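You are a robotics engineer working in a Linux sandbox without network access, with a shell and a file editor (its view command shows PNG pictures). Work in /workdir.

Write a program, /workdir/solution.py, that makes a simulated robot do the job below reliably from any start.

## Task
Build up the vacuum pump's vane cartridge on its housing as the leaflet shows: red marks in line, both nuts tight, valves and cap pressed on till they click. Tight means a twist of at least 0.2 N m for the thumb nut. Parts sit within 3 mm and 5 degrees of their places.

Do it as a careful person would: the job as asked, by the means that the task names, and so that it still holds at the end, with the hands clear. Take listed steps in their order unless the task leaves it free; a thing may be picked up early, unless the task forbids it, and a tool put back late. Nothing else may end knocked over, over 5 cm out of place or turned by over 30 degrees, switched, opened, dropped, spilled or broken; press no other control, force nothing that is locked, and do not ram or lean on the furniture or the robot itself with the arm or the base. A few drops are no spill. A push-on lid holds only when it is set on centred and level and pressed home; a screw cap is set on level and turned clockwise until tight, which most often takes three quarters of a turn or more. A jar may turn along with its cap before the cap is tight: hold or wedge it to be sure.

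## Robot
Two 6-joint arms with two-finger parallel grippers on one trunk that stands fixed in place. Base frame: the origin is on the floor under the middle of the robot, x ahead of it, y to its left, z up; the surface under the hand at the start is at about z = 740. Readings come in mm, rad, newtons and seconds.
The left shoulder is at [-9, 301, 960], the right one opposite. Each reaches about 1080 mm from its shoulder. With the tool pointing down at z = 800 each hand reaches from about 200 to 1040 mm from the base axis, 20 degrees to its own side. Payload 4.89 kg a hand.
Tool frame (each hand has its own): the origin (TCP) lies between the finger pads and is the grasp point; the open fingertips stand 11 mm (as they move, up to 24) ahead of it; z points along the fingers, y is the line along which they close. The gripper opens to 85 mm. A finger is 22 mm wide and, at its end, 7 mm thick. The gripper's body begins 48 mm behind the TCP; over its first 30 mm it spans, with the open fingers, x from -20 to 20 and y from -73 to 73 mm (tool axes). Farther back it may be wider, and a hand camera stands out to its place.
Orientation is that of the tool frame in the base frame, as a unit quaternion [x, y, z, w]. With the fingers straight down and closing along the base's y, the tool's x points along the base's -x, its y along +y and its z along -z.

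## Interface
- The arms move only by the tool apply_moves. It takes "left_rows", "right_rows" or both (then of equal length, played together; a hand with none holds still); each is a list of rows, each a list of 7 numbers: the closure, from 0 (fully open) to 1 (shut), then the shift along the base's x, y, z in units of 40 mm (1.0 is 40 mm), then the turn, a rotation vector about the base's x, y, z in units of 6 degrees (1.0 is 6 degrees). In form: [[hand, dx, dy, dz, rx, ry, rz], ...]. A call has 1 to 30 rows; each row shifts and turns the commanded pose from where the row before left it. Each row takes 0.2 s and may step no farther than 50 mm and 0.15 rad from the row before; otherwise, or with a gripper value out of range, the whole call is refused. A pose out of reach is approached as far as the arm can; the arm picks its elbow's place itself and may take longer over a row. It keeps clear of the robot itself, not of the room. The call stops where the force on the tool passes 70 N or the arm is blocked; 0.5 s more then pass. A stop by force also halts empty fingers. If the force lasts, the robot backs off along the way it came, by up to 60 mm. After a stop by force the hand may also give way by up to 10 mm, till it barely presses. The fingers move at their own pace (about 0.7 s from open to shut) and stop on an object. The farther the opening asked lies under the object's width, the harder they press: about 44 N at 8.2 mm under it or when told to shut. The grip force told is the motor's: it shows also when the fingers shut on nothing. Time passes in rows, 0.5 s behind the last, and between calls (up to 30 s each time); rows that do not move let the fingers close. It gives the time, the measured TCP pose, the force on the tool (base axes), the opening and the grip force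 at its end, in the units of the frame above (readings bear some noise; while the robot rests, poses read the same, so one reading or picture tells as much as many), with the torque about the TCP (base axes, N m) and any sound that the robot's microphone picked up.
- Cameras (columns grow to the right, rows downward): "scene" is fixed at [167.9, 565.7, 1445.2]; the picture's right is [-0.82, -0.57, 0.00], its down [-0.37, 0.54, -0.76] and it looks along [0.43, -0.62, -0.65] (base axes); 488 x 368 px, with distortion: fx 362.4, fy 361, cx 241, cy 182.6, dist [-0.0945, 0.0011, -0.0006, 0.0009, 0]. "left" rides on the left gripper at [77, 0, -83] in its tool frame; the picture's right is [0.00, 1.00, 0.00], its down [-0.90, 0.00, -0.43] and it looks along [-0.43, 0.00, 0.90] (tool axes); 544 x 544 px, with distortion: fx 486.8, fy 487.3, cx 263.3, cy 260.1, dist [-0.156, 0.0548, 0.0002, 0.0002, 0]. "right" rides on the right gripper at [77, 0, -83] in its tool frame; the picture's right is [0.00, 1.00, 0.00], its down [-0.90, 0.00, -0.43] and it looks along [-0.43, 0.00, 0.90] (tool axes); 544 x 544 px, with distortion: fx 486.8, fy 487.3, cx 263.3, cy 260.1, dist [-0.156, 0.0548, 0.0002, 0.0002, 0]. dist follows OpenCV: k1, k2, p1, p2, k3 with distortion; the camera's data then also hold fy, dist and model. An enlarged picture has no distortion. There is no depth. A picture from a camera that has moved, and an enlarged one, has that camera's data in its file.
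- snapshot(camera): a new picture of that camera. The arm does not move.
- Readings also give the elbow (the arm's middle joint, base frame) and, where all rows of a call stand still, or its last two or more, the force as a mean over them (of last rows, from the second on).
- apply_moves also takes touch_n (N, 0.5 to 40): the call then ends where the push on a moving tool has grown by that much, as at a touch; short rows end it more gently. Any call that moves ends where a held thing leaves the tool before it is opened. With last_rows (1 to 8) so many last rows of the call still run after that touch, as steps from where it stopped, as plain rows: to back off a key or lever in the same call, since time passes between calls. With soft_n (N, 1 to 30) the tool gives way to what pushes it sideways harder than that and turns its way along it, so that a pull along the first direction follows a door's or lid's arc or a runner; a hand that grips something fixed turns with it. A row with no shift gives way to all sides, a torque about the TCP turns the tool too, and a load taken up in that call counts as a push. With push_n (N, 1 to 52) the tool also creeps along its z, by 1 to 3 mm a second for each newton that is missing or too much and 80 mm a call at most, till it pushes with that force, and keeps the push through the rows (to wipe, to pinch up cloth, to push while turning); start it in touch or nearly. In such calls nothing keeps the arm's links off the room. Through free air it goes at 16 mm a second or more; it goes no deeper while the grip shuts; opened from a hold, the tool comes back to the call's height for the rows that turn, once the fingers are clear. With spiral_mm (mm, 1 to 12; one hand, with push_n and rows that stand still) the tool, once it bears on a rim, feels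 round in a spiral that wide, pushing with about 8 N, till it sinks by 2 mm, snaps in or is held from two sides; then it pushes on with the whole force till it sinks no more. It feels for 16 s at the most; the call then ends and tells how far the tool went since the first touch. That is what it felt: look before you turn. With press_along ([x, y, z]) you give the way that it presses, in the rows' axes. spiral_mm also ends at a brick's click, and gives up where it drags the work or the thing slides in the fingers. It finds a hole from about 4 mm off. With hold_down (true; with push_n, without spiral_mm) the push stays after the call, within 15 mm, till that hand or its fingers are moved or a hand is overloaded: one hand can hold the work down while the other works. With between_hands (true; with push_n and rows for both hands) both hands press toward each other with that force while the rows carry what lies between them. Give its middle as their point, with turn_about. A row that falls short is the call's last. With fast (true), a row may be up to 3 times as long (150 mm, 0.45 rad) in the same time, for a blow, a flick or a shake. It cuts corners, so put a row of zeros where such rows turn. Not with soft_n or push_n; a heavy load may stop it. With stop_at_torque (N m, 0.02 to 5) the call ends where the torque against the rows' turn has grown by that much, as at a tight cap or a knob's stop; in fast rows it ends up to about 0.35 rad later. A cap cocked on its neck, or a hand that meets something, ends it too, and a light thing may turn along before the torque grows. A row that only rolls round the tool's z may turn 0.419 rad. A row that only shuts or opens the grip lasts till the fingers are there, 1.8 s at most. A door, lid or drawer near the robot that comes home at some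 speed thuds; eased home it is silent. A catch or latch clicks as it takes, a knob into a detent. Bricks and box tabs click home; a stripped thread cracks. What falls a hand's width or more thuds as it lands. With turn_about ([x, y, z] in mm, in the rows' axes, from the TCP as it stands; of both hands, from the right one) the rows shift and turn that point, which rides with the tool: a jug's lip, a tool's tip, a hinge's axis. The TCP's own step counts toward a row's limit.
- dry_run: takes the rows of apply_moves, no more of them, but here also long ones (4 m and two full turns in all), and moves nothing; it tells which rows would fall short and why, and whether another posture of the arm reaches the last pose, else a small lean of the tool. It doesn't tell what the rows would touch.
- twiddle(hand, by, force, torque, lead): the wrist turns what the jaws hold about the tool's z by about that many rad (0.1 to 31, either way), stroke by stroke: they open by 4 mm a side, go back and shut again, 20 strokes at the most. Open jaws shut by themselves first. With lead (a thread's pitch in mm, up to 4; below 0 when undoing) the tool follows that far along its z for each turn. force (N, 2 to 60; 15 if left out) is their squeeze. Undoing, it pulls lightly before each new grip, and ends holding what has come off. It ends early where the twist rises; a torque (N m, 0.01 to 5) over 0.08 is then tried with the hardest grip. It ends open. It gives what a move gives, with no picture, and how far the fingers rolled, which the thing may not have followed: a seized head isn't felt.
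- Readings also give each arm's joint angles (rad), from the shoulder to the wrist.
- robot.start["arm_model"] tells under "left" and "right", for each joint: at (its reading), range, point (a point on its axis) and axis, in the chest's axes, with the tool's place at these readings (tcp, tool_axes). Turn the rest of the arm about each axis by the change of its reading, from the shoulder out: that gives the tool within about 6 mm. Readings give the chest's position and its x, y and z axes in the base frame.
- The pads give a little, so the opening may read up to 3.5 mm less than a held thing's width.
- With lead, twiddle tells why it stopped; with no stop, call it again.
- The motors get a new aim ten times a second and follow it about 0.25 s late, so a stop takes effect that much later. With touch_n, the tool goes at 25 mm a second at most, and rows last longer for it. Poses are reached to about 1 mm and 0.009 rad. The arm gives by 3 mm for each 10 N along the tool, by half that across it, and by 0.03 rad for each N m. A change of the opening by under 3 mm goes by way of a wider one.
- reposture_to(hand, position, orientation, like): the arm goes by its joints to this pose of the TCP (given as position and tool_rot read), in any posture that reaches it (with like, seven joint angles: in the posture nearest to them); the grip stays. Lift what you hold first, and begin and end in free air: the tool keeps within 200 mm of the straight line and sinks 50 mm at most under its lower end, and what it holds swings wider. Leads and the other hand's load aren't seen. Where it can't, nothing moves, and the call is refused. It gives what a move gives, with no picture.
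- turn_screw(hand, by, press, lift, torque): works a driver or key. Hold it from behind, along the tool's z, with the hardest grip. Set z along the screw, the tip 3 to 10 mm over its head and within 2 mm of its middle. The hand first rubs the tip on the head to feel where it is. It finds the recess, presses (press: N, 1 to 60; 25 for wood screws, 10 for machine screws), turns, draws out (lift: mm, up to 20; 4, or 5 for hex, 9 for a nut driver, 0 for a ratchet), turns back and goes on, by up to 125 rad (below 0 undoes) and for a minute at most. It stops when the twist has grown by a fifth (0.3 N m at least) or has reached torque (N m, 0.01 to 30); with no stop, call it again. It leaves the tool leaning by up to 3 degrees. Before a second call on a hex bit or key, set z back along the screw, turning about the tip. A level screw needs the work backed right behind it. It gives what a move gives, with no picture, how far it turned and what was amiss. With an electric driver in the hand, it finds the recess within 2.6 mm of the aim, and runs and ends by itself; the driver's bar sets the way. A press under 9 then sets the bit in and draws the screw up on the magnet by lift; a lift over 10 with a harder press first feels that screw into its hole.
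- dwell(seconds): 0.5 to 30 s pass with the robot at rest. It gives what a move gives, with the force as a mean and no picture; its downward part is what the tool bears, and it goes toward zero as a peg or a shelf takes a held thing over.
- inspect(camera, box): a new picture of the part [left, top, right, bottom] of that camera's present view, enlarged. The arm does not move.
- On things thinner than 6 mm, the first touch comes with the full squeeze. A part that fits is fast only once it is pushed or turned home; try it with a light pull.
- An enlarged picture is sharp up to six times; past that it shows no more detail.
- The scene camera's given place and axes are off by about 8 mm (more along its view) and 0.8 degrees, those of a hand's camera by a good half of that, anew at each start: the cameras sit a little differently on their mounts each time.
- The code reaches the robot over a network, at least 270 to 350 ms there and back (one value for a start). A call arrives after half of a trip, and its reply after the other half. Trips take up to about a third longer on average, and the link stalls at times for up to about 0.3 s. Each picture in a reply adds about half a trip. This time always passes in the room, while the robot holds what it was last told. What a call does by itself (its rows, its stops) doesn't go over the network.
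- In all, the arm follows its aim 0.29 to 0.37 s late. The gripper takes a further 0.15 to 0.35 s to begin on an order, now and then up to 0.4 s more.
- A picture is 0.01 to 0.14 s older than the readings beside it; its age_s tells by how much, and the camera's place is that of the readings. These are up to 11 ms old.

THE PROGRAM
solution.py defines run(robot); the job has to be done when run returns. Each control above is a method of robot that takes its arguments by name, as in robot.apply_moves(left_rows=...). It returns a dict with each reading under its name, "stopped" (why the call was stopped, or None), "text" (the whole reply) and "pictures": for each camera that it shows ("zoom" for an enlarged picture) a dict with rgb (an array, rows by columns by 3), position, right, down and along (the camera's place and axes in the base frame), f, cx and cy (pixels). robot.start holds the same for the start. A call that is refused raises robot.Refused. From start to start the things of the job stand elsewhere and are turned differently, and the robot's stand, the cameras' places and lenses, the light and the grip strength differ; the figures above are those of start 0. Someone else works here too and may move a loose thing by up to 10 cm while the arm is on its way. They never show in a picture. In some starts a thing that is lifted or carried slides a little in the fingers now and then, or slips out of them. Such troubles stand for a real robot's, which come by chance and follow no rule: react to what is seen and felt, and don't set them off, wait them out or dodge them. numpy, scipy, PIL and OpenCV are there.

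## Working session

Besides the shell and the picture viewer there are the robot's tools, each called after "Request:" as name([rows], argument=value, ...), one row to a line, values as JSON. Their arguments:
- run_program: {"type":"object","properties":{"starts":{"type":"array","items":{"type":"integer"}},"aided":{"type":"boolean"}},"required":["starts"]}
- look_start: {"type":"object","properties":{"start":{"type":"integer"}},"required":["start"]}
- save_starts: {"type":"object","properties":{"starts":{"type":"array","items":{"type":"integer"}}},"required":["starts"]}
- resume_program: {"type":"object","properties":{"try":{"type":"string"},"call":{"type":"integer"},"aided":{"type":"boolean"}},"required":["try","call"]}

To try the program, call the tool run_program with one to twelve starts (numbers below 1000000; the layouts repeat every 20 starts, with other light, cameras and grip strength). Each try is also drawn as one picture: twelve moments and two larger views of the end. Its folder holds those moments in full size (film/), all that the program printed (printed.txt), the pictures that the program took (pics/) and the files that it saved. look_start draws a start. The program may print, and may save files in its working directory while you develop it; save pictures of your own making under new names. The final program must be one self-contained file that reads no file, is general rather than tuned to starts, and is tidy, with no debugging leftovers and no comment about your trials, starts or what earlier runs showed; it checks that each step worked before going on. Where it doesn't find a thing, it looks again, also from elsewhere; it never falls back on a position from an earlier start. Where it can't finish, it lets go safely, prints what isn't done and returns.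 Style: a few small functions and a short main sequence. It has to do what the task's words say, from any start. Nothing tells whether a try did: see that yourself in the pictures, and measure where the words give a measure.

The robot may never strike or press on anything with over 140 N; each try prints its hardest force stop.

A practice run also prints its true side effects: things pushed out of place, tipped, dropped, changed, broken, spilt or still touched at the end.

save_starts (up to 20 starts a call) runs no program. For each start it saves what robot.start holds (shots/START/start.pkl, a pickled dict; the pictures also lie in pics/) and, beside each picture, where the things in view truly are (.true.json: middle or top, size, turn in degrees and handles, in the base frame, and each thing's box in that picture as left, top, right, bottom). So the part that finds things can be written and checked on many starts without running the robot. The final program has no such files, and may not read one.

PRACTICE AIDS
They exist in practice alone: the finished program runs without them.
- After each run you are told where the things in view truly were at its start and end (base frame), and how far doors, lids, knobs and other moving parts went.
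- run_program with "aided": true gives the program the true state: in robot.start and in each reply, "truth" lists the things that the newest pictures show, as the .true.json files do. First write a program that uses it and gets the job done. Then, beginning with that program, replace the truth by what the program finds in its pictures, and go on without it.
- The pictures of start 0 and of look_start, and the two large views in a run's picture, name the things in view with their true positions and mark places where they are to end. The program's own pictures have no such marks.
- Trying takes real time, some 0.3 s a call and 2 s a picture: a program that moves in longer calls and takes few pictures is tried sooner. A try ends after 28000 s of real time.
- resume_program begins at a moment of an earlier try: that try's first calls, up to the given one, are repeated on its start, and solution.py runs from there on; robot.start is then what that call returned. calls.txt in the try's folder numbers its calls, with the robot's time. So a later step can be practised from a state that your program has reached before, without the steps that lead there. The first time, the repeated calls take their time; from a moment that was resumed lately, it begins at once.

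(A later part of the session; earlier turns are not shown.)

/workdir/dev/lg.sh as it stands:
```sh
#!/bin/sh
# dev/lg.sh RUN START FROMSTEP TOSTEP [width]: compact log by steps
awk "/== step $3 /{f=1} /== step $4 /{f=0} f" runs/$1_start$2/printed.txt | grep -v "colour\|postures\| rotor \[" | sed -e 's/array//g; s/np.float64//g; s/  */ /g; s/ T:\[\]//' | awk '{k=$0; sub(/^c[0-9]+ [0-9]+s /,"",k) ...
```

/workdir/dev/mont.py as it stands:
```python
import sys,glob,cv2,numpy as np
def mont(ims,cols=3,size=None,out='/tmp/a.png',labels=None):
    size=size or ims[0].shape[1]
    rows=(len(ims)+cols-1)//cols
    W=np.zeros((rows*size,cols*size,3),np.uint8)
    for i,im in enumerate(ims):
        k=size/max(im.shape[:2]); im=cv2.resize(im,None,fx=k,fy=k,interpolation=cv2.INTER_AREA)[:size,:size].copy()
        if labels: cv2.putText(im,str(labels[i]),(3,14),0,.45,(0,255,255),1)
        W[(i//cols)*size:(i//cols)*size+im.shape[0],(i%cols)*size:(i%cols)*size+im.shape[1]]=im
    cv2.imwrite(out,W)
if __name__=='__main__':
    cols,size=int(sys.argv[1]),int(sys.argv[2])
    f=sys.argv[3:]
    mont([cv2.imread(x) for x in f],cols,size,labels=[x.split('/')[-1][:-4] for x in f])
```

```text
c411 1213s check bearing cap True [ 0.01 -0.32  0.18] 0.00 0.96 [v41]
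c411 1213s rotor [-0.03  0.25] -0.57 
c411 1213s == step 18 exhaust valve 
c413 1217s plan (7, 7, 7, 12) [ 547.65 -359.63  739.68] -0.00 right plain direct 
c415 1220s look exhaust valve 12 right [ 547.65 -359.63  739.68] [0.32 0.   0.  ] 0.97 [v42]
c420 1228s gripped 14.10 free 0 room 6.00 grip [ 7.   0.  30.2] 0 27.00 slip [ 0.27 -0.24  0.82] 
c423 1236s off by [ 0.11 -0.39  0.15] [ 0.01  0.34 -0.05] 
c424 1238s lowered 4.80 
c425 1245s wiggled [-0.3  -0.61  1.5 ] [ 0.24  0.22 -0.05] 
c426 1247s   ! apply_moves  [('heard', 'snap')] 
c426 1247s pressed 22 872.80 True 
c430 1254s check exhaust valve True [-0.02 -0.03 -0.32] 0.00 0.95 [v43]
c430 1254s rotor [-0.03  0.25] -0.57 
c430 1254s == step 19 exhaust valve 
c432 1258s plan (7, 7, 7, 12) [ 514.5  -278.85  739.68] -0.00 right plain direct 
c434 1262s look exhaust valve 12 right [ 514.5  -278.85  739.68] [ 0.15 -0.04  0.  ] 0.94 [v44]
c437 1267s gripped 13.90 free 0 room 6.00 grip [ 7.   0.  30.2] 0 27.00 slip [-0.65 -0.01  0.82] 
c439 1273s off by [-0.11 -0.04  1.  ] [-0.    0.   -0.01] 
c440 1276s lowered 0.70 
c441 1278s   ! apply_moves  [('heard', 'snap')] 
c441 1278s pressed 22 872.10 True 
c445 1284s check exhaust valve True [ 0.1   0.03 -0.47] 0.00 0.92 [v45]
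c445 1284s rotor [-0.03  0.25] -0.57 
c446 1289s cpu 30.34 
............................................................................................................................................................................................................................................................................................................................................................................................................................................................................................................................................................................................................................................................................................................................................................................................................................................................................................................................................................................................................................................................................................................................................

start 226: the program ran to its end; ended at 1185 s after 416 calls; force stops 0; side effects: none; picture: runs/024_start226/film.png
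truly, at the start (base frame, mm): shaft seal middle [662.0, -268.0, 744.0], turned 11.0 degrees; tall rotor middle [806.0, 231.0, 752.0], turned -76.0 degrees; tall stator middle [498.0, 202.0, 752.0], turned 66.0 degrees; tall vane middle [728.0, -206.0, 764.0], turned -90.0 degrees; tall vane middle [728.0, -242.0, 764.0], turned -90.0 degrees; short rotor middle [623.0, -5.0, 748.0], turned 110.0 degrees; short stator middle [736.0, 308.0, 748.0], turned 8.0 degrees; short vane middle [792.0, -10.0, 748.0], turned 79.0 degrees; short vane middle [556.0, -74.0, 748.0], turned -109.0 degrees; middle plate middle [637.0, 153.0, 745.0], turned 121.0 degrees; end cover middle [502.0, 47.0, 749.0], turned -162.0 degrees; dowel pin middle [764.0, -224.0, 794.0], turned -90.0 degrees; spacer collar middle [583.0, -246.0, 745.0], turned -106.0 degrees; dowel pin middle [764.0, -296.0, 794.0], turned -90.0 degrees; spacer collar middle [582.0, -154.0, 745.0], turned 104.0 degrees; thumb nut middle [605.0, -287.0, 747.0], turned 95.0 degrees
truly, at the end (base frame, mm): tall stator middle [716.0, -59.0, 792.0], turned -90.0 degrees; short stator middle [716.0, -60.0, 822.0], turned -90.0 degrees; short vane middle [716.0, -75.0, 822.0], turned -89.0 degrees; middle plate middle [716.0, -60.0, 809.0], turned -90.0 degrees; end cover middle [716.0, -60.0, 839.0], turned -90.0 degrees; dowel pin middle [696.0, -34.0, 810.0], turned -70.0 degrees; spacer collar middle [716.0, -22.0, 847.0], turned -111.0 degrees; dowel pin middle [695.0, -86.0, 810.0], turned -80.0 degrees; spacer collar middle [716.0, -97.0, 847.0], turned 94.0 degrees; thumb nut middle [716.0, -23.0, 859.0], turned 76.0 degrees; exhaust valve middle [735.0, -43.0, 848.0], turned 136.0 degrees; thumb nut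 middle [716.0, -97.0, 859.0], turned 145.0 degrees; exhaust valve middle [735.0, -77.0, 848.0], turned -26.0 degrees; bearing cap middle [716.0, -60.0, 848.0], turned -45.0 degrees; spreader disc middle [576.0, 400.0, 745.0], turned -90.0 degrees; brass strainer middle [576.0, 495.0, 745.0], turned -90.0 degrees
)] 
c377 1103s pressed 22 868.70 True 
c381 1112s check bearing cap True [ 0.31 -0.44  0.32] 0.00 0.95 [v39]
c381 1112s rotor [ 0.16 -0.08] -0.05 
c381 1112s == step 18 exhaust valve 
c383 1116s plan (7, 7, 7, 12) [ 624.06 -219.47  739.62] -0.00 right plain direct 
c385 1119s look exhaust valve 12 right [ 624.06 -219.47  739.62] [0.28 0.06 0.  ] 0.97 [v40]
c388 1124s gripped 13.70 free 0 room 6.00 grip [ 7.   0.  30.2] 0 27.00 slip [-0.54  0.09 -0.62] 
c393 1133s off by [0.59 0.15 0.  ] [-0.    0.   -0.02] 
c394 1135s lowered 3.60 
c395 1142s wiggled [-0.21 -0.05  0.8 ] [-0.    0.   -0.02] 
c396 1144s   ! apply_moves  [('heard', 'snap')] 
c396 1144s pressed 22 870.50 True 
c400 1150s check exhaust valve True [ 0.12  0.07 -0.02] 0.00 0.95 [v41]
c400 1150s rotor [ 0.16 -0.08] -0.05 
c400 1150s == step 19 exhaust valve 
c402 1155s plan (7, 7, 7, 12) [ 630.44 -104.08  739.62] -0.00 right plain direct 
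c404 1159s look exhaust valve 12 right [ 630.44 -104.08  739.62] [0.1 0.3 0. ] 0.94 [v42]
c407 1164s gripped 13.80 free 0 room 6.00 grip [ 7.  -0.  30.2] 0 27.00 slip [-0.15  0.12 -1.12] 
c409 1170s off by [ 0.09 -0.16  0.16] [-0.21 -0.35  0.03] 
c410 1172s lowered 0.60 
c411 1174s   ! apply_moves  [('heard', 'snap')] 
c411 1174s pressed 22 870.20 True 
c415 1180s check exhaust valve True [ 0.27 -0.01  0.06] 0.00 0.93 [v43]
c415 1180s rotor [ 0.16 -0.08] -0.05 
c416 1185s cpu 19.36 
............................................................................................................................................................................................................................................................................................................................................................................................................................................................................................................................................................................................................................................................................................................................................................................................................................................................................................................................................................................................................................................................................................................................................

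start 227: the program ran to its end; ended at 1283 s after 474 calls; force stops 0; side effects: none; picture: runs/024_start227/film.png
truly, at the start (base frame, mm): shaft seal middle [494.0, -38.0, 744.0], turned 122.0 degrees; tall rotor middle [475.0, -147.0, 752.0], turned -75.0 degrees; tall stator middle [602.0, -171.0, 752.0], turned -133.0 degrees; tall vane middle [728.0, -306.0, 764.0], turned -90.0 degrees; tall vane middle [728.0, -342.0, 764.0], turned -90.0 degrees; short rotor middle [843.0, 100.0, 748.0], turned 99.0 degrees; short stator middle [668.0, 6.0, 748.0], turned -108.0 degrees; short vane middle [489.0, -295.0, 748.0], turned 12.0 degrees; short vane middle [813.0, -292.0, 748.0], turned 158.0 degrees; middle plate middle [683.0, 158.0, 745.0], turned 48.0 degrees; end cover middle [465.0, -368.0, 749.0], turned 174.0 degrees; dowel pin middle [764.0, -324.0, 794.0], turned -90.0 degrees; spacer collar middle [786.0, -452.0, 745.0], turned 35.0 degrees; dowel pin middle [764.0, -396.0, 794.0], turned -90.0 degrees; spacer collar middle [754.0, -84.0, 745.0], turned 149.0 degrees; thumb nut middle [729.0, -585.0, 747.0], turned 169.0 degrees
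truly, at the end (base frame, mm): tall stator middle [716.0, -160.0, 792.0], turned -90.0 degrees; short rotor middle [716.0, -160.0, 822.0], turned 92.0 degrees; short stator middle [716.0, -160.0, 822.0], turned -90.0 degrees; middle plate middle [716.0, -159.0, 809.0], turned -90.0 degrees; end cover middle [716.0, -160.0, 839.0], turned -90.0 degrees; dowel pin middle [695.0, -133.0, 810.0], turned -81.0 degrees; spacer collar middle [716.0, -123.0, 847.0], turned 76.0 degrees; dowel pin middle [696.0, -186.0, 810.0], turned -70.0 degrees; spacer collar middle [715.0, -197.0, 847.0], turned 75.0 degrees; thumb nut middle [716.0, -197.0, 859.0], turned 167.0 degrees; exhaust valve middle [735.0, -143.0, 848.0], turned -175.0 degrees; thumb nut middle [716.0, -123.0, 859.0], turned -67.0 degrees; exhaust valve middle [735.0, -177.0, 848.0], turned 5.0 degrees; bearing cap middle [716.0, -160.0, 848.0], turned -130.0 degrees; brass strainer middle [576.0, 395.0, 745.0], turned -90.0 degrees; spreader disc middle [576.0, 300.0, 745.0], turned -90.0 degrees
rue [ 0.08 -0.3   0.02] 0.00 0.94 [v41]
c434 1204s rotor [-0.14  0.17] 1.75 
c434 1204s == step 18 exhaust valve 
c436 1210s plan (7, 7, 7, 12) [ 806.73 -131.77  739.96] -0.00 right plain direct 
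c438 1215s look exhaust valve 12 right [ 806.73 -131.77  739.96] [ 0.64 -0.08  0.  ] 0.98 [v42]
c442 1221s gripped 13.80 free 0 room 6.00 grip [ 7.  -0.  30.2] 0 27.00 slip [ 0.56  0.3  -0.25] 
c447 1231s off by [-0.21  0.38  0.03] [0.11 0.23 0.21] 
c448 1233s   ! apply_moves stopped in row 4 (right hand): the force on the tool changed by as much as was asked; the commanded pose now l [('heard', 'snap')] 
c448 1233s lowered 0.20 
c452 1238s check exhaust valve True [ 0.16  0.09 -0.13] 0.00 0.87 [v43]
c452 1238s rotor [-0.14  0.17] 1.75 
c452 1238s == step 19 exhaust valve 
c454 1242s plan (7, 7, 7, 12) [588.47 -85.81 739.96] -0.00 right plain direct 
c456 1246s look exhaust valve 12 right [588.47 -85.81 739.96] [0.15 0.03 0.  ] 0.95 [v44]
c460 1252s gripped 13.90 free 0 room 6.00 grip [ 7.  -0.  30.2] 0 27.00 slip [-0.28  0.04  0.25] 
c466 1262s off by [0.58 0.36 0.13] [-0.01  0.23  0.03] 
c467 1264s lowered 4.10 
c468 1270s wiggled [-0.2   0.17  0.9 ] [-0.01  0.11  0.03] 
c469 1273s   ! apply_moves  [('heard', 'snap')] 
c469 1273s pressed 22 872.30 True 
c473 1279s check exhaust valve True [ 0.08  0.08 -0.07] 0.00 0.87 [v45]
c473 1279s rotor [-0.14  0.17] 1.75 
c474 1283s cpu 37.65 
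............................................................................................................................................................................................................................................................................................................................................................................................................................................................................................................................................................................................................................................................................................................................................................................................................................................................................................................................................................................................................................................................................................................................................

start 228: the program ran to its end; ended at 1158 s after 422 calls; force stops 0; side effects: none; picture: runs/024_start228/film.png
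truly, at the start (base frame, mm): shaft seal middle [531.0, -244.0, 744.0], turned -42.0 degrees; tall rotor middle [903.0, 222.0, 752.0], turned -56.0 degrees; tall stator middle [516.0, 145.0, 752.0], turned -138.0 degrees; tall vane middle [728.0, -206.0, 764.0], turned -90.0 degrees; tall vane middle [728.0, -242.0, 764.0], turned -90.0 degrees; short rotor middle [779.0, -44.0, 748.0], turned -112.0 degrees; short stator middle [672.0, 106.0, 748.0], turned -19.0 degrees; short vane middle [593.0, -135.0, 748.0], turned -91.0 degrees; short vane middle [657.0, -147.0, 748.0], turned -154.0 degrees; middle plate middle [529.0, 259.0, 745.0], turned -7.0 degrees; end cover middle [410.0, -285.0, 749.0], turned -123.0 degrees; dowel pin middle [764.0, -224.0, 794.0], turned -90.0 degrees; spacer collar middle [599.0, -92.0, 745.0], turned 93.0 degrees; dowel pin middle [764.0, -296.0, 794.0], turned -90.0 degrees; spacer collar middle [681.0, -201.0, 745.0], turned 18.0 degrees; thumb nut middle [805.0, -135.0, 747.0], turned 107.0 degrees
truly, at the end (base frame, mm): tall stator middle [716.0, -60.0, 792.0], turned -90.0 degrees; short stator middle [716.0, -60.0, 822.0], turned -90.0 degrees; middle plate middle [716.0, -60.0, 809.0], turned -90.0 degrees; end cover middle [716.0, -60.0, 839.0], turned -90.0 degrees; dowel pin middle [696.0, -34.0, 810.0], turned -70.0 degrees; spacer collar middle [716.0, -23.0, 847.0], turned 82.0 degrees; dowel pin middle [696.0, -86.0, 810.0], turned -80.0 degrees; spacer collar middle [715.0, -97.0, 847.0], turned 18.0 degrees; thumb nut middle [716.0, -23.0, 859.0], turned 80.0 degrees; exhaust valve middle [735.0, -77.0, 848.0], turned 15.0 degrees; thumb nut middle [716.0, -97.0, 859.0], turned 177.0 degrees; exhaust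 valve middle [735.0, -43.0, 848.0], turned 107.0 degrees; bearing cap middle [716.0, -60.0, 848.0], turned -67.0 degrees; spreader disc middle [576.0, 400.0, 745.0], turned -90.0 degrees; paper cartridge middle [676.0, 400.0, 766.0], turned -90.0 degrees; filter lid middle [676.0, 495.0, 754.0], turned 90.0 degrees
'snap')] 
c383 1078s pressed 22 869.20 True 
c387 1086s check bearing cap True [-0.15 -0.29  0.26] 0.00 0.96 [v39]
c387 1086s rotor [ 0.19 -0.1 ] 0.93 
c387 1086s == step 18 exhaust valve 
c389 1090s plan (7, 7, 7, 12) [ 618.86 -301.81  739.87] -0.00 right plain direct 
c391 1093s look exhaust valve 12 right [ 618.86 -301.81  739.87] [0.43 0.22 0.  ] 0.94 [v40]
c395 1098s gripped 13.60 free 0 room 6.00 grip [ 7.   0.  30.2] 0 27.00 slip [ 0.32 -0.24  1.13] 
c398 1106s off by [0.13 0.12 1.  ] [ 0.11 -0.    0.06] 
c399 1108s lowered 4.10 
c400 1114s wiggled [-0.67 -0.04 -0.1 ] [0.23 0.11 0.06] 
c401 1117s   ! apply_moves  [('heard', 'snap')] 
c401 1117s pressed 22 872.40 True 
c405 1123s check exhaust valve True [ 0.05  0.01 -0.14] 0.00 0.91 [v41]
c405 1123s rotor [ 0.19 -0.1 ] 0.93 
c405 1123s == step 19 exhaust valve 
c407 1127s plan (7, 7, 7, 12) [ 668.03 -350.1   739.87] -0.00 right plain direct 
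c409 1131s look exhaust valve 12 right [ 668.03 -350.1   739.87] [0.68 0.03 0.  ] 0.96 [v42]
c412 1136s gripped 13.80 free 0 room 6.00 grip [ 7.   0.  30.2] 0 27.00 slip [ 0.32  0.02 -1.07] 
c415 1143s off by [0.17 0.37 1.  ] [ 0.23 -0.    0.06] 
c416 1145s lowered 0.50 
c417 1147s   ! apply_moves  [('heard', 'snap')] 
c417 1147s pressed 22 870.10 True 
c421 1153s check exhaust valve True [ 0.1  -0.02 -0.03] 0.00 0.95 [v43]
c421 1153s rotor [ 0.19 -0.1 ] 0.93 
c422 1158s cpu 29.91 
............................................................................................................................................................................................................................................................................................................................................................................................................................................................................................................................................................................................................................................................................................................................................................................................................................................................................................................................................................................................................................................................................................................................................

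start 230: the program ran to its end; ended at 1263 s after 448 calls; force stops 0; side effects: none; picture: runs/024_start230/film.png
truly, at the start (base frame, mm): shaft seal middle [527.0, -207.0, 744.0], turned -173.0 degrees; tall rotor middle [693.0, 107.0, 752.0], turned 15.0 degrees; tall stator middle [850.0, 228.0, 752.0], turned 177.0 degrees; tall vane middle [728.0, -206.0, 764.0], turned -90.0 degrees; tall vane middle [728.0, -242.0, 764.0], turned -90.0 degrees; short rotor middle [696.0, 300.0, 748.0], turned 7.0 degrees; short stator middle [515.0, 79.0, 748.0], turned -117.0 degrees; short vane middle [583.0, -329.0, 748.0], turned -94.0 degrees; short vane middle [524.0, -299.0, 748.0], turned 67.0 degrees; middle plate middle [785.0, 57.0, 745.0], turned -104.0 degrees; end cover middle [545.0, -105.0, 749.0], turned 65.0 degrees; dowel pin middle [764.0, -224.0, 794.0], turned -90.0 degrees; spacer collar middle [553.0, -353.0, 745.0], turned 164.0 degrees; dowel pin middle [764.0, -296.0, 794.0], turned -90.0 degrees; spacer collar middle [662.0, -71.0, 745.0], turned 145.0 degrees; thumb nut middle [786.0, -52.0, 747.0], turned -35.0 degrees
truly, at the end (base frame, mm): tall stator middle [716.0, -60.0, 792.0], turned -90.0 degrees; short rotor middle [716.0, -59.0, 822.0], turned -89.0 degrees; short stator middle [716.0, -60.0, 822.0], turned -90.0 degrees; middle plate middle [716.0, -60.0, 809.0], turned -90.0 degrees; end cover middle [716.0, -60.0, 839.0], turned -90.0 degrees; dowel pin middle [696.0, -33.0, 810.0], turned -70.0 degrees; spacer collar middle [715.0, -23.0, 847.0], turned 174.0 degrees; dowel pin middle [696.0, -86.0, 810.0], turned -80.0 degrees; spacer collar middle [716.0, -96.0, 847.0], turned -31.0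 degrees; thumb nut middle [716.0, -97.0, 859.0], turned -65.0 degrees; exhaust valve middle [735.0, -77.0, 848.0], turned -3.0 degrees; thumb nut middle [716.0, -23.0, 859.0], turned 173.0 degrees; exhaust valve middle [735.0, -43.0, 848.0], turned -7.0 degrees; bearing cap middle [716.0, -60.0, 848.0], turned -87.0 degrees; spreader disc middle [576.0, 400.0, 745.0], turned -90.0 degrees; paper cartridge middle [676.0, 400.0, 766.0], turned -90.0 degrees
.   0.04 0.19] [-0.11 -0.11 -0.29] 
c408 1169s lowered 0.70 
c409 1171s   ! apply_moves  [('heard', 'snap')] 
c409 1171s pressed 22 869.30 True 
c413 1177s check exhaust valve True [ 0.05  0.08 -0.3 ] 0.00 0.95 [v40]
c413 1177s rotor [-0.31  0.08] 1.14 
c413 1177s == step 19 exhaust valve 
c415 1189s plan (7, 7, 7, 12) [ 895.31 -298.69  739.84] -0.00 right plain (np.float64(0.0), np.float64(-135.0)) 
c417 1195s look exhaust valve 12 right [ 895.31 -298.69  739.84] [0.77 1.08 0.  ] 0.91 [v41]
c421 1201s gripped 14.10 free 0 room 4.86 grip [ 1.25  0.   30.07] 12 27.00 slip [-0.16 -0.48 -1.01] 
c424 1211s lowered -0.69 
c432 1228s postures [(117, 0.98, 0), (4, 0.4, 0), (89, 0.63, 0)] 
c432 1228s colour [1.0, 1.0, 1.0] 1.00 
c432 1228s examined exhaust valve [580.96 -59.3  745.84] 8 12 [581.35 -59.66 745.84] 0 1.18 [e432] T:[]
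c432 1228s plan (7, 7, 7, 12) [581.35 -59.66 739.84] -92.89 right plain direct 
c434 1235s look exhaust valve 12 right [581.35 -59.66 739.84] [0.08 0.14 0.  ] 0.94 [v42]
c437 1240s gripped 14.00 free 0 room 6.00 grip [ 7.  -0.  30.2] 0 27.00 slip [-0.59  0.2   0.87] 
c441 1248s off by [0.34 0.09 0.78] [-0.11 -0.11  0.05] 
c442 1250s lowered 1.10 
c443 1252s   ! apply_moves  [('heard', 'snap')] 
c443 1252s pressed 22 872.90 True 
c447 1259s check exhaust valve True [ 0.43  0.01 -0.25] 0.00 0.93 [v43]
c447 1259s rotor [-0.31  0.08] 1.14 
c448 1263s cpu 40.10 
............................................................................................................................................................................................................................................................................................................................................................................................................................................................................................................................................................................................................................................................................................................................................................................................................................................................................................................................................................................................................................................................................................................................................

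start 231: the program ran to its end; ended at 3820 s after 1756 calls; force stops 0; side effects: none; picture: runs/024_start231/film.png
truly, at the start (base frame, mm): shaft seal middle [538.0, -449.0, 744.0], turned 35.0 degrees; tall rotor middle [796.0, -46.0, 752.0], turned -93.0 degrees; tall stator middle [479.0, -192.0, 752.0], turned -85.0 degrees; tall vane middle [728.0, -256.0, 764.0], turned -90.0 degrees; tall vane middle [728.0, -292.0, 764.0], turned -90.0 degrees; short rotor middle [713.0, 25.0, 748.0], turned -94.0 degrees; short stator middle [539.0, 70.0, 748.0], turned -170.0 degrees; short vane middle [643.0, -43.0, 748.0], turned -37.0 degrees; short vane middle [854.0, -367.0, 748.0], turned 140.0 degrees; middle plate middle [621.0, 195.0, 745.0], turned 120.0 degrees; end cover middle [614.0, -144.0, 749.0], turned 169.0 degrees; dowel pin middle [764.0, -274.0, 794.0], turned -90.0 degrees; spacer collar middle [779.0, -189.0, 745.0], turned -149.0 degrees; dowel pin middle [764.0, -346.0, 794.0], turned -90.0 degrees; spacer collar middle [697.0, -360.0, 745.0], turned -148.0 degrees; thumb nut middle [740.0, -479.0, 747.0], turned -150.0 degrees
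truly, at the end (base frame, mm): tall stator middle [716.0, -110.0, 792.0], turned -91.0 degrees; short stator middle [716.0, -110.0, 822.0], turned -90.0 degrees; middle plate middle [716.0, -110.0, 809.0], turned -91.0 degrees; end cover middle [716.0, -110.0, 839.0], turned -90.0 degrees; spacer collar middle [779.0, -189.0, 745.0], turned -149.0 degrees; dowel pin middle [763.0, -346.0, 794.0], turned -92.0 degrees; spacer collar middle [697.0, -360.0, 745.0], turned -148.0 degrees; thumb nut middle [740.0, -479.0, 747.0], turned -150.0 degrees; exhaust valve middle [580.0, -206.0, 746.0], turned 51.0 degrees; thumb nut middle [500.0, -375.0, 747.0], turned 167.0 degrees; exhaust valve middle [634.0, -283.0, 746.0], turned 53.0 degrees; bearing cap middle [635.0, -377.0, 746.0], turned -110.0 degrees; spreader disc middle [576.0, 350.0, 745.0], turned -90.0 degrees; paper cartridge middle [676.0, 350.0, 766.0], turned -90.0 degrees; filter lid middle [676.0, 445.0, 754.0], turned 90.0 degrees
el pin [] [[779.0, -190.0, 745.0], [793.0, -352.0, 745.0]] [v430]
c1724 3741s search dowel pin [] [v431]
c1730 3755s postures [(-6, 0.29, 0), (5, 0.36, 0)] 
c1730 3755s colour [0.62, 0.67, 0.75] 0.00 
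c1730 3755s examined dowel pin [ 781.28 -187.02  744.91] 29.00 5.00 [ 759.87 -136.48  742.41] 0 0.00 [e1730] T:[]
c1732 3762s search dowel pin [] [] [v432]
c1734 3766s search dowel pin [] [] [v433]
c1735 3766s search dowel pin [] [v434]
c1737 3775s search dowel pin [] [] [v435]
c1738 3775s search dowel pin [] [v436]
c1740 3784s search dowel pin [] [] [v437]
c1741 3784s search dowel pin [] [v438]
c1743 3791s search dowel pin [] [[800.0, -347.0, 745.0]] [v439]
c1745 3791s search dowel pin [((2.5, 2.5, 2.5, 84.0), array([ 764., -346.,  752.]), 1.0)] [v440]
c1747 3796s plan (2.5, 2.5, 2.5, 84.0) [ 763.57 -345.99  752.31] -89.96 right plain direct 
c1749 3798s look dowel pin 84.00 right [ 763.57 -345.99  752.31] [-0.22 -0.49  0.  ] 0.37 [v441]
c1755 3812s postures [(19, 0.48, 2), (11, 0.46, 0)] 
c1755 3812s colour [0.66, 0.53, 0.65] 0.26 
c1755 3812s examined dowel pin [ 763.57 -345.99  794.31] 16 84.00 [ 762.95 -347.31  817.87] 2 0.00 [e1755] T:[]
the dowel pin is not where it seemed to be
Stopped, as the dowel pin could not be set in its place. Not done: dowel pin, spacer collar, spacer collar, thumb nut, thumb nut, bearing cap, exhaust valve, exhaust valve.
c1756 3820s cpu 505.69 
............................................................................................................................................................................................................................................................................................................................................................................................................................................................................................................................................................................................................................................................................................................................................................................................................................................................................................................................................................................................................................................................................................................................................

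start 233: the program ran to its end; ended at 1283 s after 443 calls; force stops 0; side effects: none; picture: runs/024_start233/film.png
truly, at the start (base frame, mm): shaft seal middle [583.0, -128.0, 744.0], turned 73.0 degrees; tall rotor middle [558.0, 255.0, 752.0], turned 13.0 degrees; tall stator middle [503.0, -17.0, 752.0], turned 5.0 degrees; tall vane middle [728.0, -206.0, 764.0], turned -90.0 degrees; tall vane middle [728.0, -242.0, 764.0], turned -90.0 degrees; short rotor middle [676.0, 295.0, 748.0], turned 104.0 degrees; short stator middle [653.0, 126.0, 748.0], turned -65.0 degrees; short vane middle [701.0, 14.0, 748.0], turned 171.0 degrees; short vane middle [499.0, -404.0, 748.0], turned 157.0 degrees; middle plate middle [779.0, 86.0, 745.0], turned 172.0 degrees; end cover middle [555.0, -211.0, 749.0], turned 92.0 degrees; dowel pin middle [764.0, -224.0, 794.0], turned -90.0 degrees; spacer collar middle [789.0, -22.0, 745.0], turned -177.0 degrees; dowel pin middle [764.0, -296.0, 794.0], turned -90.0 degrees; spacer collar middle [773.0, -125.0, 745.0], turned 77.0 degrees; thumb nut middle [687.0, -344.0, 747.0], turned 7.0 degrees
truly, at the end (base frame, mm): tall stator middle [716.0, -60.0, 792.0], turned -90.0 degrees; short rotor middle [716.0, -60.0, 822.0], turned 90.0 degrees; short stator middle [716.0, -60.0, 822.0], turned -90.0 degrees; short vane middle [716.0, -74.0, 822.0], turned -90.0 degrees; middle plate middle [716.0, -60.0, 809.0], turned -90.0 degrees; end cover middle [716.0, -60.0, 839.0], turned -90.0 degrees; dowel pin middle [696.0, -34.0, 810.0], turned -70.0 degrees; spacer collar middle [716.0, -98.0, 847.0], turned 33.0 degrees; dowel pin middle [696.0, -86.0, 810.0], turned -79.0 degrees;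 spacer collar middle [716.0, -24.0, 847.0], turned -92.0 degrees; thumb nut middle [716.0, -97.0, 859.0], turned -8.0 degrees; exhaust valve middle [735.0, -43.0, 848.0], turned 130.0 degrees; thumb nut middle [716.0, -23.0, 859.0], turned -12.0 degrees; exhaust valve middle [735.0, -77.0, 848.0], turned -17.0 degrees; bearing cap middle [716.0, -60.0, 848.0], turned -121.0 degrees; spreader disc middle [576.0, 400.0, 745.0], turned -90.0 degrees
0), np.float64(-135.0)) 
c397 1193s look exhaust valve 12 right [ 702.57 -450.73  739.33] [0.43 0.36 0.  ] 0.93 [v40]
c401 1199s gripped 13.60 free 0 room 6.00 grip [ 1.25  0.   30.07] 12 27.00 slip [-0.44  0.18  0.19] 
c404 1210s lowered -0.60 
c408 1216s plan (7, 7, 7, 12) [ 534.   -131.85  739.33] -0.00 right plain direct 
c410 1220s look exhaust valve 12 right [ 534.   -131.85  739.33] [0.45 0.57 0.  ] 0.94 [v41]
c416 1229s gripped 13.70 free 0 room 6.00 grip [ 7.  -0.  30.2] 0 27.00 slip [-0.43 -0.1  -0.03] 
c420 1237s off by [-0.45  0.36  0.6 ] [ 0.23 -0.01 -0.08] 
c421 1239s lowered 1.00 
c422 1242s   ! apply_moves  [('heard', 'snap')] 
c422 1242s pressed 22 871.20 True 
c426 1248s check exhaust valve True [ 0.   -0.04 -0.03] 0.00 0.85 [v42]
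c426 1248s rotor [-0.09  0.2 ] 0.18 
c426 1248s == step 19 exhaust valve 
c428 1252s plan (7, 7, 7, 12) [579.56 -59.73 739.33] -0.00 right plain direct 
c430 1256s look exhaust valve 12 right [579.56 -59.73 739.33] [0.19 0.48 0.  ] 0.94 [v43]
c433 1261s gripped 13.70 free 0 room 6.00 grip [ 7.   0.  30.2] 0 27.00 slip [-0.05  0.44 -0.73] 
c436 1268s off by [ 0.26 -0.26  0.6 ] [-0.23  0.   -0.04] 
c437 1270s lowered 0.70 
c438 1272s   ! apply_moves  [('heard', 'snap')] 
c438 1272s pressed 22 870.20 True 
c442 1278s check exhaust valve True [ 0.32 -0.08 -0.14] 0.00 0.79 [v44]
c442 1278s rotor [-0.09  0.2 ] 0.18 
c443 1283s cpu 33.57 
............................................................................................................................................................................................................................................................................................................................................................................................................................................................................................................................................................................................................................................................................................................................................................................................................................................................................................................................................................................................................................................................................................................................................

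start 239: the program ran to its end; ended at 1253 s after 450 calls; force stops 0; side effects: none; picture: runs/024_start239/film.png
truly, at the start (base frame, mm): shaft seal middle [623.0, -274.0, 744.0], turned -107.0 degrees; tall rotor middle [684.0, 23.0, 752.0], turned 159.0 degrees; tall stator middle [450.0, 91.0, 752.0], turned -20.0 degrees; tall vane middle [728.0, -256.0, 764.0], turned -90.0 degrees; tall vane middle [728.0, -292.0, 764.0], turned -90.0 degrees; short rotor middle [684.0, 111.0, 748.0], turned -88.0 degrees; short stator middle [584.0, 36.0, 748.0], turned -172.0 degrees; short vane middle [618.0, -326.0, 748.0], turned -69.0 degrees; short vane middle [757.0, -466.0, 748.0], turned -28.0 degrees; middle plate middle [719.0, 269.0, 745.0], turned 175.0 degrees; end cover middle [615.0, -73.0, 749.0], turned -32.0 degrees; dowel pin middle [764.0, -274.0, 794.0], turned -90.0 degrees; spacer collar middle [445.0, -237.0, 745.0], turned -68.0 degrees; dowel pin middle [764.0, -346.0, 794.0], turned -90.0 degrees; spacer collar middle [564.0, -300.0, 745.0], turned 145.0 degrees; thumb nut middle [446.0, -337.0, 747.0], turned -142.0 degrees
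truly, at the end (base frame, mm): tall stator middle [716.0, -110.0, 792.0], turned -90.0 degrees; short rotor middle [716.0, -110.0, 822.0], turned -91.0 degrees; short stator middle [716.0, -109.0, 822.0], turned -90.0 degrees; middle plate middle [716.0, -110.0, 809.0], turned -90.0 degrees; end cover middle [716.0, -109.0, 839.0], turned -90.0 degrees; dowel pin middle [696.0, -84.0, 810.0], turned -70.0 degrees; spacer collar middle [716.0, -147.0, 847.0], turned -53.0 degrees; dowel pin middle [695.0, -136.0, 810.0], turned -81.0 degrees; spacer collar middle [717.0, -73.0, 847.0], turned 160.0 degrees; thumb nut middle [716.0, -147.0, 859.0], turned -160.0 degrees; exhaust valve middle [735.0, -92.0, 848.0], turned 131.0 degrees; thumb nut middle [716.0, -73.0, 859.0], turned 131.0 degrees; exhaust valve middle [735.0, -126.0, 848.0], turned 134.0 degrees; bearing cap middle [716.0, -109.0, 848.0], turned -123.0 degrees; spreader disc middle [576.0, 350.0, 745.0], turned -90.0 degrees; brass strainer middle [576.0, 445.0, 745.0], turned -90.0 degrees
] [ 0.35  0.21 -0.1 ] 
c409 1152s lowered 0.50 
c410 1154s   ! apply_moves  [('heard', 'snap')] 
c410 1154s pressed 22 869.80 True 
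c414 1160s check exhaust valve True [-0.62  0.09  0.5 ] 0.00 0.91 [v40]
c414 1160s rotor [0.06 0.16] -0.81 
c414 1160s == step 19 exhaust valve 
c416 1169s plan (7, 7, 7, 12) [ 732.3  -181.85  739.46] -0.00 right plain (np.float64(0.0), np.float64(-135.0)) 
c418 1181s look exhaust valve 12 right [ 732.3  -181.85  739.46] [ 0.4  -0.04  0.  ] 0.96 [v41]
c422 1187s gripped 14.10 free 0 room 4.85 grip [ 4.24  0.   32.38] 22 27.00 slip [-0.14 -0.08 -0.15] 
c425 1199s lowered 0.29 
c433 1217s postures [(118, 0.98, 0), (18, 0.5, 2), (90, 0.64, 0)] 
c433 1217s colour [1.0, 1.0, 1.0] 1.00 
c433 1217s examined exhaust valve [ 580.9  -109.67  745.46] 8 12 [ 579.72 -109.63  745.46] 0 1.18 [e433] T:[]
c433 1217s plan (7, 7, 7, 12) [ 579.72 -109.63  739.46] -79.36 right plain direct 
c435 1224s look exhaust valve 12 right [ 579.72 -109.63  739.46] [0.36 0.13 0.  ] 0.95 [v42]
c440 1232s gripped 13.70 free 0 room 6.00 grip [ 7.  -0.  30.2] 0 27.00 slip [ 0.29  0.18 -0.26] 
c443 1239s off by [0.26 0.51 0.02] [-0.23  0.11  0.06] 
c444 1240s lowered 0.80 
c445 1243s   ! apply_moves  [('heard', 'snap')] 
c445 1243s pressed 22 867.70 True 
c449 1249s check exhaust valve True [-0.51  0.25  0.28] 0.00 0.86 [v43]
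c449 1249s rotor [0.06 0.16] -0.81 
c450 1253s cpu 40.58 
............................................................................................................................................................................................................................................................................................................................................................................................................................................................................................................................................................................................................................................................................................................................................................................................................................................................................................................................................................................................................................................................................................................................................

start 240: the program ran to its end; ended at 1245 s after 446 calls; force stops 0; side effects: none; picture: runs/024_start240/film.png
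truly, at the start (base frame, mm): shaft seal middle [790.0, -171.0, 744.0], turned 15.0 degrees; tall rotor middle [780.0, -56.0, 752.0], turned -8.0 degrees; tall stator middle [534.0, 112.0, 752.0], turned -99.0 degrees; tall vane middle [728.0, -206.0, 764.0], turned -90.0 degrees; tall vane middle [728.0, -242.0, 764.0], turned -90.0 degrees; short rotor middle [660.0, 210.0, 748.0], turned -47.0 degrees; short stator middle [565.0, 302.0, 748.0], turned -32.0 degrees; short vane middle [629.0, -102.0, 748.0], turned -17.0 degrees; short vane middle [653.0, -1.0, 748.0], turned 47.0 degrees; middle plate middle [658.0, 77.0, 745.0], turned 112.0 degrees; end cover middle [544.0, -347.0, 749.0], turned 80.0 degrees; dowel pin middle [764.0, -224.0, 794.0], turned -90.0 degrees; spacer collar middle [575.0, -249.0, 745.0], turned -172.0 degrees; dowel pin middle [764.0, -296.0, 794.0], turned -90.0 degrees; spacer collar middle [508.0, -437.0, 745.0], turned 32.0 degrees; thumb nut middle [501.0, -75.0, 747.0], turned -77.0 degrees
truly, at the end (base frame, mm): tall stator middle [716.0, -60.0, 792.0], turned -90.0 degrees; short stator middle [716.0, -60.0, 822.0], turned -90.0 degrees; middle plate middle [716.0, -60.0, 809.0], turned -90.0 degrees; end cover middle [716.0, -60.0, 839.0], turned -90.0 degrees; dowel pin middle [696.0, -34.0, 810.0], turned -69.0 degrees; spacer collar middle [716.0, -97.0, 847.0], turned -162.0 degrees; dowel pin middle [695.0, -86.0, 810.0], turned -79.0 degrees; spacer collar middle [716.0, -22.0, 847.0], turned 53.0 degrees; thumb nut middle [716.0, -23.0, 859.0], turned -130.0 degrees; exhaust valve middle [735.0, -77.0, 848.0], turned -103.0 degrees; thumb nut middle [716.0, -97.0, 859.0], turned 89.0 degrees; exhaust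 valve middle [735.0, -43.0, 848.0], turned 34.0 degrees; bearing cap middle [716.0, -60.0, 848.0], turned 117.0 degrees; spreader disc middle [576.0, 400.0, 745.0], turned -90.0 degrees; brass strainer middle [576.0, 495.0, 745.0], turned -90.0 degrees; paper cartridge middle [676.0, 400.0, 766.0], turned -90.0 degrees
04 1157s pressed 22 870.80 True 
c408 1165s check bearing cap True [ 0.32 -0.39  0.28] 0.00 0.93 [v41]
c408 1165s rotor [-0.08 -0.53] -0.08 
c408 1165s == step 18 exhaust valve 
c410 1169s plan (7, 7, 7, 12) [ 512.35 -146.29  740.23] -0.00 right plain direct 
c412 1172s look exhaust valve 12 right [ 512.35 -146.29  740.23] [0.39 0.18 0.  ] 0.92 [v42]
c415 1178s gripped 13.50 free 0 room 6.00 grip [ 7.  -0.  30.2] 0 27.00 slip [-0.5   0.41  0.67] 
c421 1189s off by [-0.42  0.3  -0.2 ] [ 0.34 -0.01  0.04] 
c422 1191s lowered 0.60 
c423 1193s   ! apply_moves  [('heard', 'snap')] 
c423 1193s pressed 22 872.70 True 
c427 1199s check exhaust valve True [0.27 0.05 0.22] 0.00 0.93 [v43]
c427 1199s rotor [-0.08 -0.53] -0.08 
c427 1199s == step 19 exhaust valve 
c429 1205s plan (7, 7, 7, 12) [ 620.25 -433.07  740.23] -0.00 right plain direct 
c431 1209s look exhaust valve 12 right [ 620.25 -433.07  740.23] [-0.28  0.39  0.  ] 0.85 [v44]
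c435 1215s gripped 13.30 free 0 room 5.31 grip [ 7.   0.  30.2] 0 27.00 slip [-0.22  0.38  0.17] 
c438 1223s off by [-0.22  0.5   0.17] [-0.34 -0.23 -0.26] 
c439 1225s lowered 5.70 
c440 1232s wiggled [-0.34  0.15  1.2 ] [-0.46 -0.23 -0.26] 
c441 1234s   ! apply_moves  [('heard', 'snap')] 
c441 1234s pressed 22 872.60 True 
c445 1241s check exhaust valve True [ 0.31 -0.07 -0.15] 0.00 0.95 [v45]
c445 1241s rotor [-0.08 -0.53] -0.08 
c446 1245s cpu 25.92 
............................................................................................................................................................................................................................................................................................................................................................................................................................................................................................................................................................................................................................................................................................................................................................................................................................................................................................................................................................................................................................................................................................................................................

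start 242: the program ran to its end; ended at 1138 s after 419 calls; force stops 0; side effects: none; picture: runs/024_start242/film.png
truly, at the start (base frame, mm): shaft seal middle [635.0, -330.0, 744.0], turned -177.0 degrees; tall rotor middle [634.0, -138.0, 752.0], turned 124.0 degrees; tall stator middle [454.0, 95.0, 752.0], turned -83.0 degrees; tall vane middle [728.0, -206.0, 764.0], turned -90.0 degrees; tall vane middle [728.0, -242.0, 764.0], turned -90.0 degrees; short rotor middle [855.0, 257.0, 748.0], turned -50.0 degrees; short stator middle [740.0, 84.0, 748.0], turned -91.0 degrees; short vane middle [653.0, 64.0, 748.0], turned 81.0 degrees; short vane middle [605.0, -23.0, 748.0], turned -131.0 degrees; middle plate middle [629.0, 232.0, 745.0], turned 0.0 degrees; end cover middle [469.0, -216.0, 749.0], turned -52.0 degrees; dowel pin middle [764.0, -224.0, 794.0], turned -90.0 degrees; spacer collar middle [639.0, 77.0, 745.0], turned -7.0 degrees; dowel pin middle [764.0, -296.0, 794.0], turned -90.0 degrees; spacer collar middle [575.0, -174.0, 745.0], turned 142.0 degrees; thumb nut middle [426.0, -22.0, 747.0], turned 149.0 degrees
truly, at the end (base frame, mm): tall stator middle [716.0, -60.0, 792.0], turned -90.0 degrees; short rotor middle [716.0, -59.0, 822.0], turned -91.0 degrees; short stator middle [716.0, -60.0, 822.0], turned -90.0 degrees; middle plate middle [716.0, -59.0, 809.0], turned -90.0 degrees; end cover middle [716.0, -59.0, 839.0], turned -90.0 degrees; dowel pin middle [696.0, -34.0, 810.0], turned -70.0 degrees; spacer collar middle [716.0, -23.0, 847.0], turned -36.0 degrees; dowel pin middle [696.0, -85.0, 810.0], turned -79.0 degrees; spacer collar middle [716.0, -97.0, 847.0], turned 131.0 degrees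; thumb nut middle [716.0, -97.0, 859.0], turned 93.0 degrees; exhaust valve middle [735.0, -76.0, 848.0], turned -133.0 degrees; thumb nut middle [716.0, -23.0, 859.0], turned 147.0 degrees; exhaust valve middle [735.0, -42.0, 848.0], turned 157.0 degrees; bearing cap middle [716.0, -59.0, 848.0], turned -45.0 degrees; spreader disc middle [576.0, 400.0, 745.0], turned -90.0 degrees; brass strainer middle [576.0, 495.0, 745.0], turned -90.0 degrees
wered 1.50 
c380 1064s   ! apply_moves  [('heard', 'snap')] 
c380 1064s pressed 22 869.00 True 
c384 1072s check bearing cap True [-0.16 -0.42  0.44] 0.00 0.96 [v40]
c384 1072s rotor [0.02 0.17] -0.97 
c384 1072s == step 18 exhaust valve 
c386 1076s plan (7, 7, 7, 12) [ 586.7  -244.62  739.48] -0.00 right plain direct 
c388 1079s look exhaust valve 12 right [ 586.7  -244.62  739.48] [0.26 0.03 0.  ] 0.96 [v41]
c391 1083s gripped 13.90 free 0 room 6.00 grip [ 7.   0.  30.2] 0 27.00 slip [ 0.63 -0.09 -0.68] 
c394 1090s off by [ 0.11  0.59 -0.  ] [-0.    0.    0.35] 
c395 1092s lowered 1.30 
c396 1094s   ! apply_moves  [('heard', 'snap')] 
c396 1094s pressed 22 871.30 True 
c400 1100s check exhaust valve True [-0.2  -0.03  0.31] 0.00 0.92 [v42]
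c400 1100s rotor [0.02 0.17] -0.97 
c400 1100s == step 19 exhaust valve 
c402 1105s plan (7, 7, 7, 12) [ 914.29 -311.05  739.48] -0.00 right plain direct 
c404 1109s look exhaust valve 12 right [ 914.29 -311.05  739.48] [ 0.17 -0.25  0.  ] 0.97 [v43]
c409 1116s gripped 13.40 free 0 room 6.00 grip [ 7.  -0.  30.2] 0 27.00 slip [-0.1  -0.4   0.92] 
c412 1124s off by [-0.13  0.42 -0.63] [-0.23 -0.23 -0.11] 
c413 1126s lowered 0.80 
c414 1128s   ! apply_moves  [('heard', 'snap')] 
c414 1128s pressed 22 872.20 True 
c418 1134s check exhaust valve True [-0.02  0.01  0.09] 0.00 0.96 [v44]
c418 1134s rotor [0.02 0.17] -0.97 
c419 1138s cpu 24.53 
............................................................................................................................................................................................................................................................................................................................................................................................................................................................................................................................................................................................................................................................................................................................................................................................................................................................................................................................................................................................................................................................................................................................................
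```

```bash
cd /workdir && sh dev/lg.sh 024 231 11 13 150 | head -48; grep -h "look dowel" runs/02[234]*/printed.txt | awk '{print $(NF-1)}' | sort -n | tr '\n' ' '; for k in 238 258; do grep -v '^c[0-9]\|^\.\.\.' runs/024_start$k/printed.txt | sort | uniq -c; done
```

```text
c368 840s == step 11 dowel pin 
c370 844s plan (2.5, 2.5, 2.5, 84.0) [ 763.52 -273.99 752.31] -89.96 right plain direct 
c372 846s look dowel pin 84.00 right [ 763.52 -273.99 752.31] [1.57 0.13 0. ] 0.55 [v30]
c376 852s gripped 5.20 free 0 room 6.00 grip [ 0. -0. 99.05] 0 18.00 slip [0.25 0.45 0.45] 
c378 856s in hand 5.20 [ 0.73 0.2 -0.38] [-0.23 1.15 -0. ] 0.66 [v31]
c380 860s off by [ 0.35 -0.1 -0.73] [0.21 0.29 0. ] 
c381 867s lowered -0.02 
c385 873s check dowel pin True [ 0.01 -0.16 -1.03] 0.00 0.34 [v32]
c385 873s hole -0.42833376 
c385 873s == step 12 dowel pin 
c387 877s plan (2.5, 2.5, 2.5, 84.0) [ 763.57 -345.99 752.31] -89.96 right plain direct 
c389 880s look dowel pin 84.00 right [ 763.57 -345.99 752.31] [1.74 0.08 0. ] 0.57 [v33]
c392 885s gripped 4.70 free 0 room 6.00 grip [ 0. -0. 99.05] 0 18.00 slip [ 0.65 0.03 -0.35] 
c393 887s ! apply_moves stopped in row 7 (right hand): the held thing left the tool; the commanded pose is now the measured one [] 
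the dowel pin has left the fingers
c393 887s recover [ 753.9 -308.4 981.4] 0.00 
c397 892s search dowel pin [] [[800.0, -355.0, 745.0]] [v34]
c399 892s search dowel pin [((2.5, 2.5, 2.5, 84.0), ([ 764., -346., 752.]), 1.0)] [v35]
c401 896s plan (2.5, 2.5, 2.5, 84.0) [ 763.57 -345.99 752.31] -89.96 right plain direct 
c403 899s look dowel pin 84.00 right [ 763.57 -345.99 752.31] [-0.1 -1.14 0. ] 0.40 [v36]
c409 913s examined dowel pin [ 763.57 -345.99 794.31] 16 84.00 [ 762.94 -347.22 818.56] 2 0.00 [e409]
the dowel pin is not where it seemed to be
c409 913s recover [ 758.4 -368.4 906.2] 85.30 
c413 922s search dowel pin [] [[801.0, -342.0, 745.0]] [v37]
c415 922s search dowel pin [((2.5, 2.5, 2.5, 84.0), ([ 764., -346., 752.]), 1.0)] [v38]
c417 926s plan (2.5, 2.5, 2.5, 84.0) [ 763.57 -345.99 752.31] -89.96 right plain direct 
c419 928s look dowel pin 84.00 right [ 763.57 -345.99 752.31] [-0.11 -1. 0. ] 0.39 [v39]
c425 942s examined dowel pin [ 763.57 -345.99 794.31] 16 84.00 [ 763.09 -347.17 818.25] 2 0.00 [e425]
the dowel pin is not where it seemed to be
c425 942s recover [ 760.3 -368.6 906.2] 85.50 
c429 951s search dowel pin [] [[799.0, -342.0, 745.0]] [v40]
c431 951s search dowel pin [] [v41]
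c437 965s examined dowel pin [ 799.59 -341. 744.91] 29.00 5.00 [ 777.53 -342.78 756.87] 1 0.00 [e437]
c443 983s examined dowel pin [ 763.52 -273.99 794.31] 29.00 5.00 [ 777.34 -276.33 763.52] 11 0.00 [e443]
c445 989s search dowel pin [] [[799.0, -347.0, 745.0]] [v42]
c447 989s search dowel pin [] [v43]
c453 1003s examined dowel pin [ 799.78 -346.83 744.91] 29.00 5.00 [ 777.15 -343.47 764.92] 13 0.00 [e453]
c459 1021s examined dowel pin [ 763.52 -273.99 794.31] 29.00 5.00 [ 777.46 -276.17 764.01] 12 0.00 [e459]
c461 1026s search dowel pin [] [[697.0, -359.0, 745.0]] [v44]
c463 1026s search dowel pin [] [v45]
c469 1042s examined dowel pin [ 697.1 -358.64 744.91] 29.00 5.00 [ 714.59 -342.59 759.41] 0 0.00 [e469]
c471 1051s search dowel pin [] [[773.0, -404.0, 745.0]] [v46]
c473 1051s search dowel pin [] [v47]
c479 1063s examined dowel pin [ 773.22 -403.86 744.91] 29.00 5.00 [ 740.27 -386.59 748.41] 0 0.00 [e479]
c481 1070s search dowel pin [] [] [v48]
c482 1070s search dowel pin [] [v49]
c484 1076s search dowel pin [] [] [v50]
c485 1076s search dowel pin [] [v51]
0.35 0.36 0.36 0.37 0.37 0.38 0.38 0.38 0.38 0.39 0.39 0.39 0.39 0.40 0.40 0.43 0.47 0.48 0.49 0.49 0.49 0.50 0.52 0.52 0.53 0.53 0.53 0.54 0.54 0.54 0.55 0.55 0.55 0.56 0.56 0.56 0.56 0.56 0.56 0.56 0.57 0.57 0.57 0.57 0.57 0.57 0.58 0.58 0.58 0.58 0.58 0.58 0.59 0.59 0.59 0.59 0.59 0.59 0.59 0.59 0.60 0.60 0.60 0.60 0.60 0.60 0.60 0.60 0.60 0.61 0.61 0.61 0.61 0.61 0.61 0.62 0.62 0.62 0.62 0.63 0.64 0.66 0.66       1 the short vane has left the fingers
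      1 the short stator has left the fingers
      1 the short vane has left the fingers
      1 the short vane is no longer there
      1 the thumb nut has left the fingers
```

```bash
cd /workdir && d=runs/024_start231; python3 dev/mont.py 4 390 $d/v030.jpg $d/v033.jpg $d/v036.jpg $d/v039.jpg $d/v035.jpg $d/v041.jpg $d/v043.jpg $d/v031.jpg
```

```text
(no output)
```

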